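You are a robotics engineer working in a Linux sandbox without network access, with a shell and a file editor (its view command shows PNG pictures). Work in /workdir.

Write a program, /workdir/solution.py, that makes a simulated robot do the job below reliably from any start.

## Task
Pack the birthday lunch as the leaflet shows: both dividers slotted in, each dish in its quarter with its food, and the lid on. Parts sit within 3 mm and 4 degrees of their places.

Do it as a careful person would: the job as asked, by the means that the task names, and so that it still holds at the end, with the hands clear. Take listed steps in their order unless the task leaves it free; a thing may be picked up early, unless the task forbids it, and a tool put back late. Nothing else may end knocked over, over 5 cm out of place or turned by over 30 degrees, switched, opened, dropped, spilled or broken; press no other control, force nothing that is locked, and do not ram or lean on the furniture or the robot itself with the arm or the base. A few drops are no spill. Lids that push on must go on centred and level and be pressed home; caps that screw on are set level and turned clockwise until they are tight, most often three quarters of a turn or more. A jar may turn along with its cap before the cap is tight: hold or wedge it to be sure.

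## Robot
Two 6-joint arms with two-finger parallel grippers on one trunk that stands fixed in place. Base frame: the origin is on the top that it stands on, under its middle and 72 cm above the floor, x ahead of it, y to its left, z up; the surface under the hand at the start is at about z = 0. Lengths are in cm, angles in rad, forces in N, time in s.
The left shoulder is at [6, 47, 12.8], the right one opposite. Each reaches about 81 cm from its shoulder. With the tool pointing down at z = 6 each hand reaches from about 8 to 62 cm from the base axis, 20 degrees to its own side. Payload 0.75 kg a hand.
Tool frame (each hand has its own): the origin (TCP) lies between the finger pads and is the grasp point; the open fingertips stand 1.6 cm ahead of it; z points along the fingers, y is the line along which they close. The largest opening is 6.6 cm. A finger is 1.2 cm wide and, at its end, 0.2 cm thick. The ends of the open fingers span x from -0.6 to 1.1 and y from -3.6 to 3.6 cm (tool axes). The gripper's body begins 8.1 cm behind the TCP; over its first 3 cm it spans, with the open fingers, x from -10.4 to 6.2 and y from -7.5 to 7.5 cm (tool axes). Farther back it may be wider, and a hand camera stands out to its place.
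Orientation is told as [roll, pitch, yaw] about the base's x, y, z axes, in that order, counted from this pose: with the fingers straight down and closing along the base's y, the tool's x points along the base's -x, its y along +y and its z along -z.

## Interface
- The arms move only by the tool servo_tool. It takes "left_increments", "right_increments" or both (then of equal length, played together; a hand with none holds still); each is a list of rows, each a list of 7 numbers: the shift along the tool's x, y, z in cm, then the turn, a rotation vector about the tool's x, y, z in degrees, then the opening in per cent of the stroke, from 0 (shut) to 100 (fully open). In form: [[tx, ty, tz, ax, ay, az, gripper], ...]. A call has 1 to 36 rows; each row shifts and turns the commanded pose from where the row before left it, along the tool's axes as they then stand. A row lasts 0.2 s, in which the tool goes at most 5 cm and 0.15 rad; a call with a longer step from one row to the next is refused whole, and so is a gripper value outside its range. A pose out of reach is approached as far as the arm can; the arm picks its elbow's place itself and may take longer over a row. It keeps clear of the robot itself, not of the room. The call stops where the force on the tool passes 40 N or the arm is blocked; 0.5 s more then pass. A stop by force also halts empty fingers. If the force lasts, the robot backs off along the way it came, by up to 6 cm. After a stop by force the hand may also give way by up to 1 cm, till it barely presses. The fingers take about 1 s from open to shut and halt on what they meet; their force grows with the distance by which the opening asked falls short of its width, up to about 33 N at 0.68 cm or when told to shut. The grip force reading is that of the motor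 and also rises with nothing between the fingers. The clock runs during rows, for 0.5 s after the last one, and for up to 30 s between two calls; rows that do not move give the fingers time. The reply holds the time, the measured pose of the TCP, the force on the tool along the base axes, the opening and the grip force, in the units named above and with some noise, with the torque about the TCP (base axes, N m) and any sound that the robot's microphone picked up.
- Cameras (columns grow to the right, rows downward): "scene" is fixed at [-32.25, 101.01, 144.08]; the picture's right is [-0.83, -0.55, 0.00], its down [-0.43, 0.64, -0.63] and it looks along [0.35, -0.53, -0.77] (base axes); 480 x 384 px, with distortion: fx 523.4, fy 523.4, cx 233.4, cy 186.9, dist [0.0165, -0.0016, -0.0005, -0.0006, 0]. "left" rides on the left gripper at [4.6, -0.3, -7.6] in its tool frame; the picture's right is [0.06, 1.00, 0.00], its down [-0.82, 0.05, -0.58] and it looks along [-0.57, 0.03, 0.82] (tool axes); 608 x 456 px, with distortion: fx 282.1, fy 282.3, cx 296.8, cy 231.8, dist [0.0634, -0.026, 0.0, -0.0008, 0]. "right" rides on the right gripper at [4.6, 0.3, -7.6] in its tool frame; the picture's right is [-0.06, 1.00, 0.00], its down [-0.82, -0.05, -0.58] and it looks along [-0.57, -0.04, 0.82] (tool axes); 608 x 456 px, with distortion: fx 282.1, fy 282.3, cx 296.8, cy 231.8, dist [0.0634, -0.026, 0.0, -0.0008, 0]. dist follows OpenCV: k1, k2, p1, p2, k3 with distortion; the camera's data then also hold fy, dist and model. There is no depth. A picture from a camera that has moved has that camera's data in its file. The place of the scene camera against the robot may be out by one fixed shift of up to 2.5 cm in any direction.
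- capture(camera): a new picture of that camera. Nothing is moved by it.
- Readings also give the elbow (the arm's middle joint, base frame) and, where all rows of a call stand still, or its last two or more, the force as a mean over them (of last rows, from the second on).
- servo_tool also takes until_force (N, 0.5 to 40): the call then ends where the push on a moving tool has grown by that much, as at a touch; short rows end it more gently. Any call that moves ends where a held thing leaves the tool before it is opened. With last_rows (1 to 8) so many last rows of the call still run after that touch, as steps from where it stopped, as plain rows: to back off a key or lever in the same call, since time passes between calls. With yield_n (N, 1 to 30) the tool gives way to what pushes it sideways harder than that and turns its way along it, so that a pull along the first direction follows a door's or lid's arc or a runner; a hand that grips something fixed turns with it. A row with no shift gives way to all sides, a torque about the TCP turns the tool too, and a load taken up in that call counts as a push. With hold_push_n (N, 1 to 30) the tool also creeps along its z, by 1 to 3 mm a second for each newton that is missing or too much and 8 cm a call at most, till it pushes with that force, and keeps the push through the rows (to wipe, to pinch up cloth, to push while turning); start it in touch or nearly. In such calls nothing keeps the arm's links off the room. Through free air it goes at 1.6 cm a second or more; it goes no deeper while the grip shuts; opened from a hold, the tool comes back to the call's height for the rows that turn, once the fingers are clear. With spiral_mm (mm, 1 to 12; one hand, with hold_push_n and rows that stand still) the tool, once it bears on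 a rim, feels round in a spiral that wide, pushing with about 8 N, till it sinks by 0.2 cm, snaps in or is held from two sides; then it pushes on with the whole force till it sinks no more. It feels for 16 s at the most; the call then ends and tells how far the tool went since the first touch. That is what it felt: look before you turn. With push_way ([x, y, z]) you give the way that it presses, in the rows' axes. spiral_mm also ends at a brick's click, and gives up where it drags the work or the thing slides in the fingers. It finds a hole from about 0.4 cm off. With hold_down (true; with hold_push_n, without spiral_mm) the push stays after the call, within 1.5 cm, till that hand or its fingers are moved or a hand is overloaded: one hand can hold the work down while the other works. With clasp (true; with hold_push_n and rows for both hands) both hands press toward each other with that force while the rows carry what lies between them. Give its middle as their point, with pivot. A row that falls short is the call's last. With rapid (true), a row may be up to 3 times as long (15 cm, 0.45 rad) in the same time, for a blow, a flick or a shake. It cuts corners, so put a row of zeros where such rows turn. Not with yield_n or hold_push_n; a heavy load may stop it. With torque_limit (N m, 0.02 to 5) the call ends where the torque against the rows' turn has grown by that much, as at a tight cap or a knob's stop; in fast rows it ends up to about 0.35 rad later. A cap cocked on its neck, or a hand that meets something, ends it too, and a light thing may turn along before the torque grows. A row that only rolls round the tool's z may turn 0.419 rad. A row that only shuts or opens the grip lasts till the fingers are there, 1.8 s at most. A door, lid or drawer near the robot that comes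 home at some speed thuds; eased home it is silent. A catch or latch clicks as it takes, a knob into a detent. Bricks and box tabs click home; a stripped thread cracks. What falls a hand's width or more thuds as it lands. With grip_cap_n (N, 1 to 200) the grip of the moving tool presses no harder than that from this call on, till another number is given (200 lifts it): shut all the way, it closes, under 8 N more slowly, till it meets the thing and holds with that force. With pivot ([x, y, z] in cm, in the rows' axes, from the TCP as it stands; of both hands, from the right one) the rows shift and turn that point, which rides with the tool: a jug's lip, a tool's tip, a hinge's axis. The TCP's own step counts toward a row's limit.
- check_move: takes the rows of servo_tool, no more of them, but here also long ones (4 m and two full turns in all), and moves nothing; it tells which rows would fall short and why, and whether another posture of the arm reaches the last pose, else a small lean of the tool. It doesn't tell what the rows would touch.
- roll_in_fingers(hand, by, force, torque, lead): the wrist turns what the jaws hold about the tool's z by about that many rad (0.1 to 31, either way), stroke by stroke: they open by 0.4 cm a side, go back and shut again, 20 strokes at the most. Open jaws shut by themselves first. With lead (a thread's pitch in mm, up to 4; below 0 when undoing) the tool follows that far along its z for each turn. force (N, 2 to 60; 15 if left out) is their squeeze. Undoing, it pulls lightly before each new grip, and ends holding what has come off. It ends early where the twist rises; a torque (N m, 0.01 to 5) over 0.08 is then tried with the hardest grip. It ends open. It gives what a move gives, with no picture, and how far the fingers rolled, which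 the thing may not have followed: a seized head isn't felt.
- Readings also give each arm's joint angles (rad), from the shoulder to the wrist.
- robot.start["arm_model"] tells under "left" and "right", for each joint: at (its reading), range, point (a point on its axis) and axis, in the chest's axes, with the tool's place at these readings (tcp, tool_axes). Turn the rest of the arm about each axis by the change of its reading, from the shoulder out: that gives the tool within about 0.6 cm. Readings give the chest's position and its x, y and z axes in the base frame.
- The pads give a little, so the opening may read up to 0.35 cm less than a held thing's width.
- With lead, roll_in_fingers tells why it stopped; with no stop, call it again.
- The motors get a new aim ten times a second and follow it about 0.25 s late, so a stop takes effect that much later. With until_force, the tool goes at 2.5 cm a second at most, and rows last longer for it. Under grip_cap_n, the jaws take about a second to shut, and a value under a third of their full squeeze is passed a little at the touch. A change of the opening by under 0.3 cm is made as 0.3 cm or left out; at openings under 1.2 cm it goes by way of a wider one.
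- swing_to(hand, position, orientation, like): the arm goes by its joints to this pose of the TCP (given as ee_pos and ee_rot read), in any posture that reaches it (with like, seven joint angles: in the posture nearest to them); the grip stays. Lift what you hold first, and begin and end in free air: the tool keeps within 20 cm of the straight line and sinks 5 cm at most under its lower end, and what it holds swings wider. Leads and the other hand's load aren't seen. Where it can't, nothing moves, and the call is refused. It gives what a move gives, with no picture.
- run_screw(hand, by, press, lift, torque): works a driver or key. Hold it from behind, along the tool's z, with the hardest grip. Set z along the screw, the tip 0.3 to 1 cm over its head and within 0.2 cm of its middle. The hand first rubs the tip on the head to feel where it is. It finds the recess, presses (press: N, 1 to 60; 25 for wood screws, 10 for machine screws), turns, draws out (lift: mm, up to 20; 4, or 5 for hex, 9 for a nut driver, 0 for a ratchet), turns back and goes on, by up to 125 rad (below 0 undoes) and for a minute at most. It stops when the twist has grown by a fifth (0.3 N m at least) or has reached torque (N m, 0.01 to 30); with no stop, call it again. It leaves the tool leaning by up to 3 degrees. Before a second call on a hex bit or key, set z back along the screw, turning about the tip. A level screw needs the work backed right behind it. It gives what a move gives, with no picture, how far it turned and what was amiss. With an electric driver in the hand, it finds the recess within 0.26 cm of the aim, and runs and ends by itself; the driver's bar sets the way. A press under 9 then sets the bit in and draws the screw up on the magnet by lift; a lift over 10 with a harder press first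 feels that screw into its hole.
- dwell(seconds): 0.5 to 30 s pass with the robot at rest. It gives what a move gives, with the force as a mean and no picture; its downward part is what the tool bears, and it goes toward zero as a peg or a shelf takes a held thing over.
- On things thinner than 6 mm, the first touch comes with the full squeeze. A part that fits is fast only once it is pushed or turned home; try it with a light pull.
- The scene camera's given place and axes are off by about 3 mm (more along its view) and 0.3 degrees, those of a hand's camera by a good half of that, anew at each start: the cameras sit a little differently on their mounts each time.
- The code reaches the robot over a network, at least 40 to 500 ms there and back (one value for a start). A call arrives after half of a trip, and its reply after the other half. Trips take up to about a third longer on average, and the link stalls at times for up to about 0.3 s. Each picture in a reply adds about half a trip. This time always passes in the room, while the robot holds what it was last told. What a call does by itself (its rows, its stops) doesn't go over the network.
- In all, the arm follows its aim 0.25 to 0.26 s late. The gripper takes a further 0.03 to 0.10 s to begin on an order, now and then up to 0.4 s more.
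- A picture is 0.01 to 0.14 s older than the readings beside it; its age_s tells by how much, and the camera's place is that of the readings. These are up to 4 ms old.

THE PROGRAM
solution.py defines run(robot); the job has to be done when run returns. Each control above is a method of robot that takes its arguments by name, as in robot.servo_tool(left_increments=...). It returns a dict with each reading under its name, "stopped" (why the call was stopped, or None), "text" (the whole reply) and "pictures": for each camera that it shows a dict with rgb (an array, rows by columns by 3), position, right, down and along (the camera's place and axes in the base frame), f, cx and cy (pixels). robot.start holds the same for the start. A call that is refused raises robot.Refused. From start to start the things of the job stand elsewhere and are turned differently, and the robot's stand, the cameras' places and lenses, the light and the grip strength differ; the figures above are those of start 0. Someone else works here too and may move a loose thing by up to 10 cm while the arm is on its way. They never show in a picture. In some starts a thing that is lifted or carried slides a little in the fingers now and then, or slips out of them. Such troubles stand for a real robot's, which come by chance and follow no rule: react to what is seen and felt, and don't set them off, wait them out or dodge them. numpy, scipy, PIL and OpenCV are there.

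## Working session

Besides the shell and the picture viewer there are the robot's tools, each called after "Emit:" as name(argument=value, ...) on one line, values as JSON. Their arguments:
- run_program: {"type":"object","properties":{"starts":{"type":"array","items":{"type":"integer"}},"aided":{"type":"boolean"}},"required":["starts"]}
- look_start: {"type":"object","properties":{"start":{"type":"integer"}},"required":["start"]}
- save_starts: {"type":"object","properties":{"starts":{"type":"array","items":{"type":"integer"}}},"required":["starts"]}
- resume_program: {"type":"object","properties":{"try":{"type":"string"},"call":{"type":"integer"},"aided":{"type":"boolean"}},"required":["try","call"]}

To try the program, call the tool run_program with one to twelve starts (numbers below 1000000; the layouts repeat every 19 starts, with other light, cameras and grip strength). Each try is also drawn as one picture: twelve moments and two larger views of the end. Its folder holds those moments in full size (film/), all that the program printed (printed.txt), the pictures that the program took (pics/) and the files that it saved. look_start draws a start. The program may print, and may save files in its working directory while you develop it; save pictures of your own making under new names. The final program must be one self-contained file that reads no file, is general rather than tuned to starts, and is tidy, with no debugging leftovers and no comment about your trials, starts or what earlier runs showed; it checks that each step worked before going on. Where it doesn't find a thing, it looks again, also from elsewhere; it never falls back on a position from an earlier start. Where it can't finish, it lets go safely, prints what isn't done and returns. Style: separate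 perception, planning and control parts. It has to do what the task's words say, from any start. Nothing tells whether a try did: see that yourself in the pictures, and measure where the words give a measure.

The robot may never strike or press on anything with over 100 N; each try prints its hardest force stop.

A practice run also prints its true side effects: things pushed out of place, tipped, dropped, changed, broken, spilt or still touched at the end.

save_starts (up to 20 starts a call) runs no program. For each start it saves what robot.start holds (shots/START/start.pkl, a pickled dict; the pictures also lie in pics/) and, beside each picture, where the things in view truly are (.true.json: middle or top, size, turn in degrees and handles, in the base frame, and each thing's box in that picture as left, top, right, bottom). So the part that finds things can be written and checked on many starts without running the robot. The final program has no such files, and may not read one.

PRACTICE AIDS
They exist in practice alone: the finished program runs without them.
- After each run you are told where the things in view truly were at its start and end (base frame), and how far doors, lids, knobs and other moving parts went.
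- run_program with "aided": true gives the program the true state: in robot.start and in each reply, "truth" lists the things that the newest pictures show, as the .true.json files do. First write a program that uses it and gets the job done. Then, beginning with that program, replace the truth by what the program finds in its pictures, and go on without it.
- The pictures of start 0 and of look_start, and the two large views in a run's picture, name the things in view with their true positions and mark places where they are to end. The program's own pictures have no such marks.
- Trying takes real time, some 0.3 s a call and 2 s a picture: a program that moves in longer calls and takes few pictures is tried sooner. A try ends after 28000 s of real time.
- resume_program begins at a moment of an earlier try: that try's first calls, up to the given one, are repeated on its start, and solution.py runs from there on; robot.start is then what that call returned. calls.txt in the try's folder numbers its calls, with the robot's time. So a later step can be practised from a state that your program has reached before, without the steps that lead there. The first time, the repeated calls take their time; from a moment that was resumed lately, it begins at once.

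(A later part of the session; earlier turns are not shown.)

View /workdir/tmp/m.png

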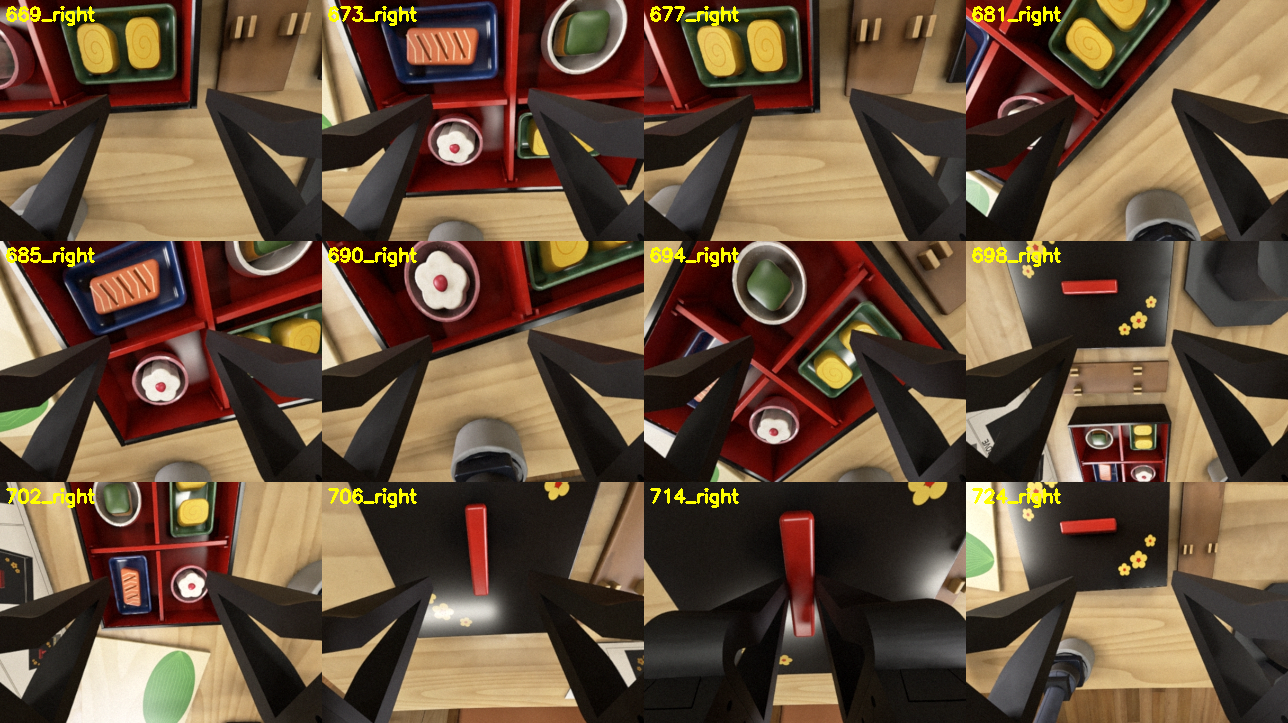

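View /workdir/runs/050_start197/film.png

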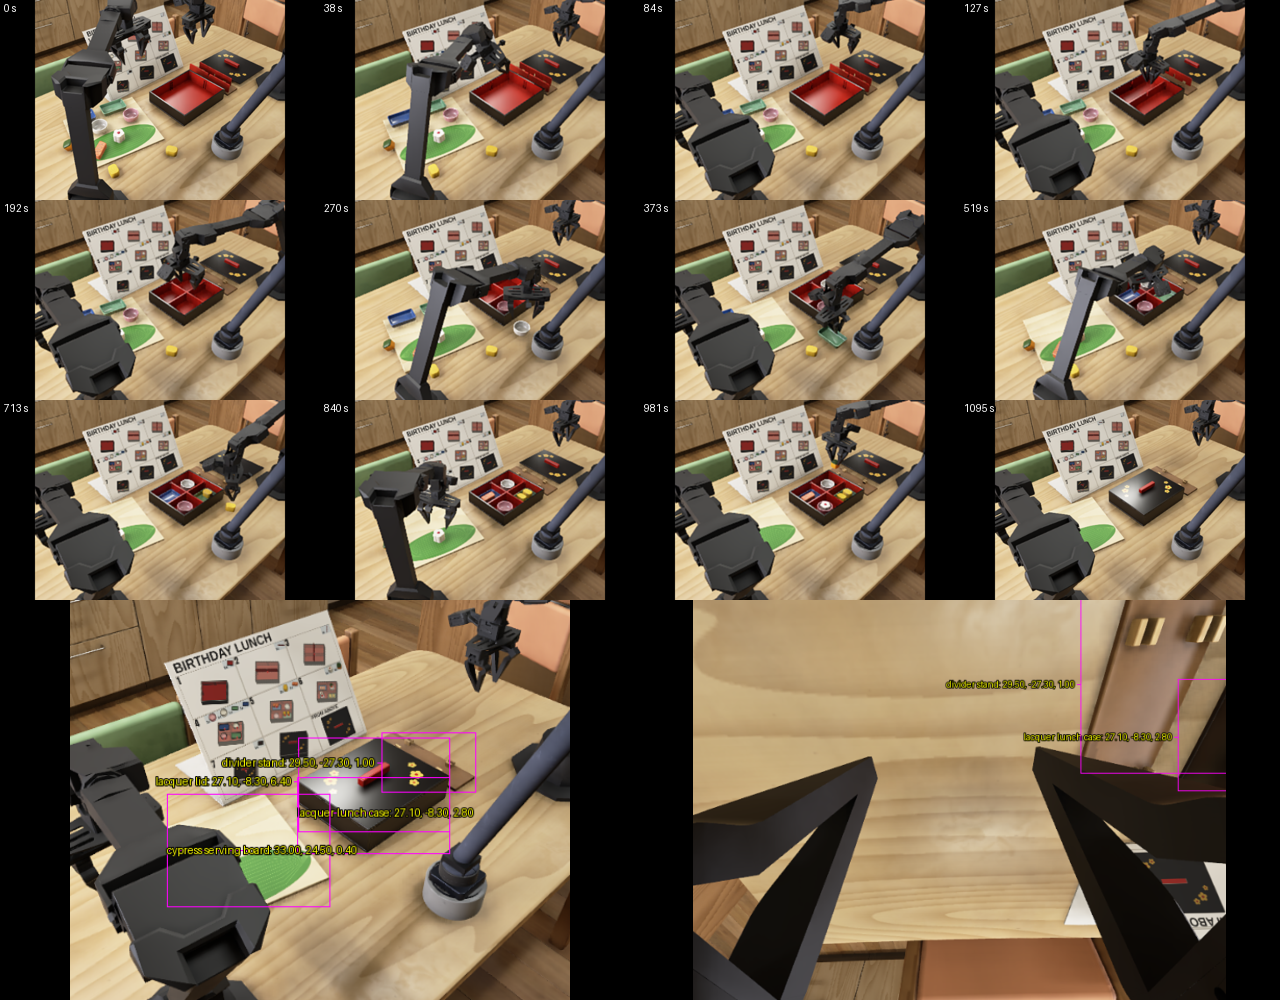

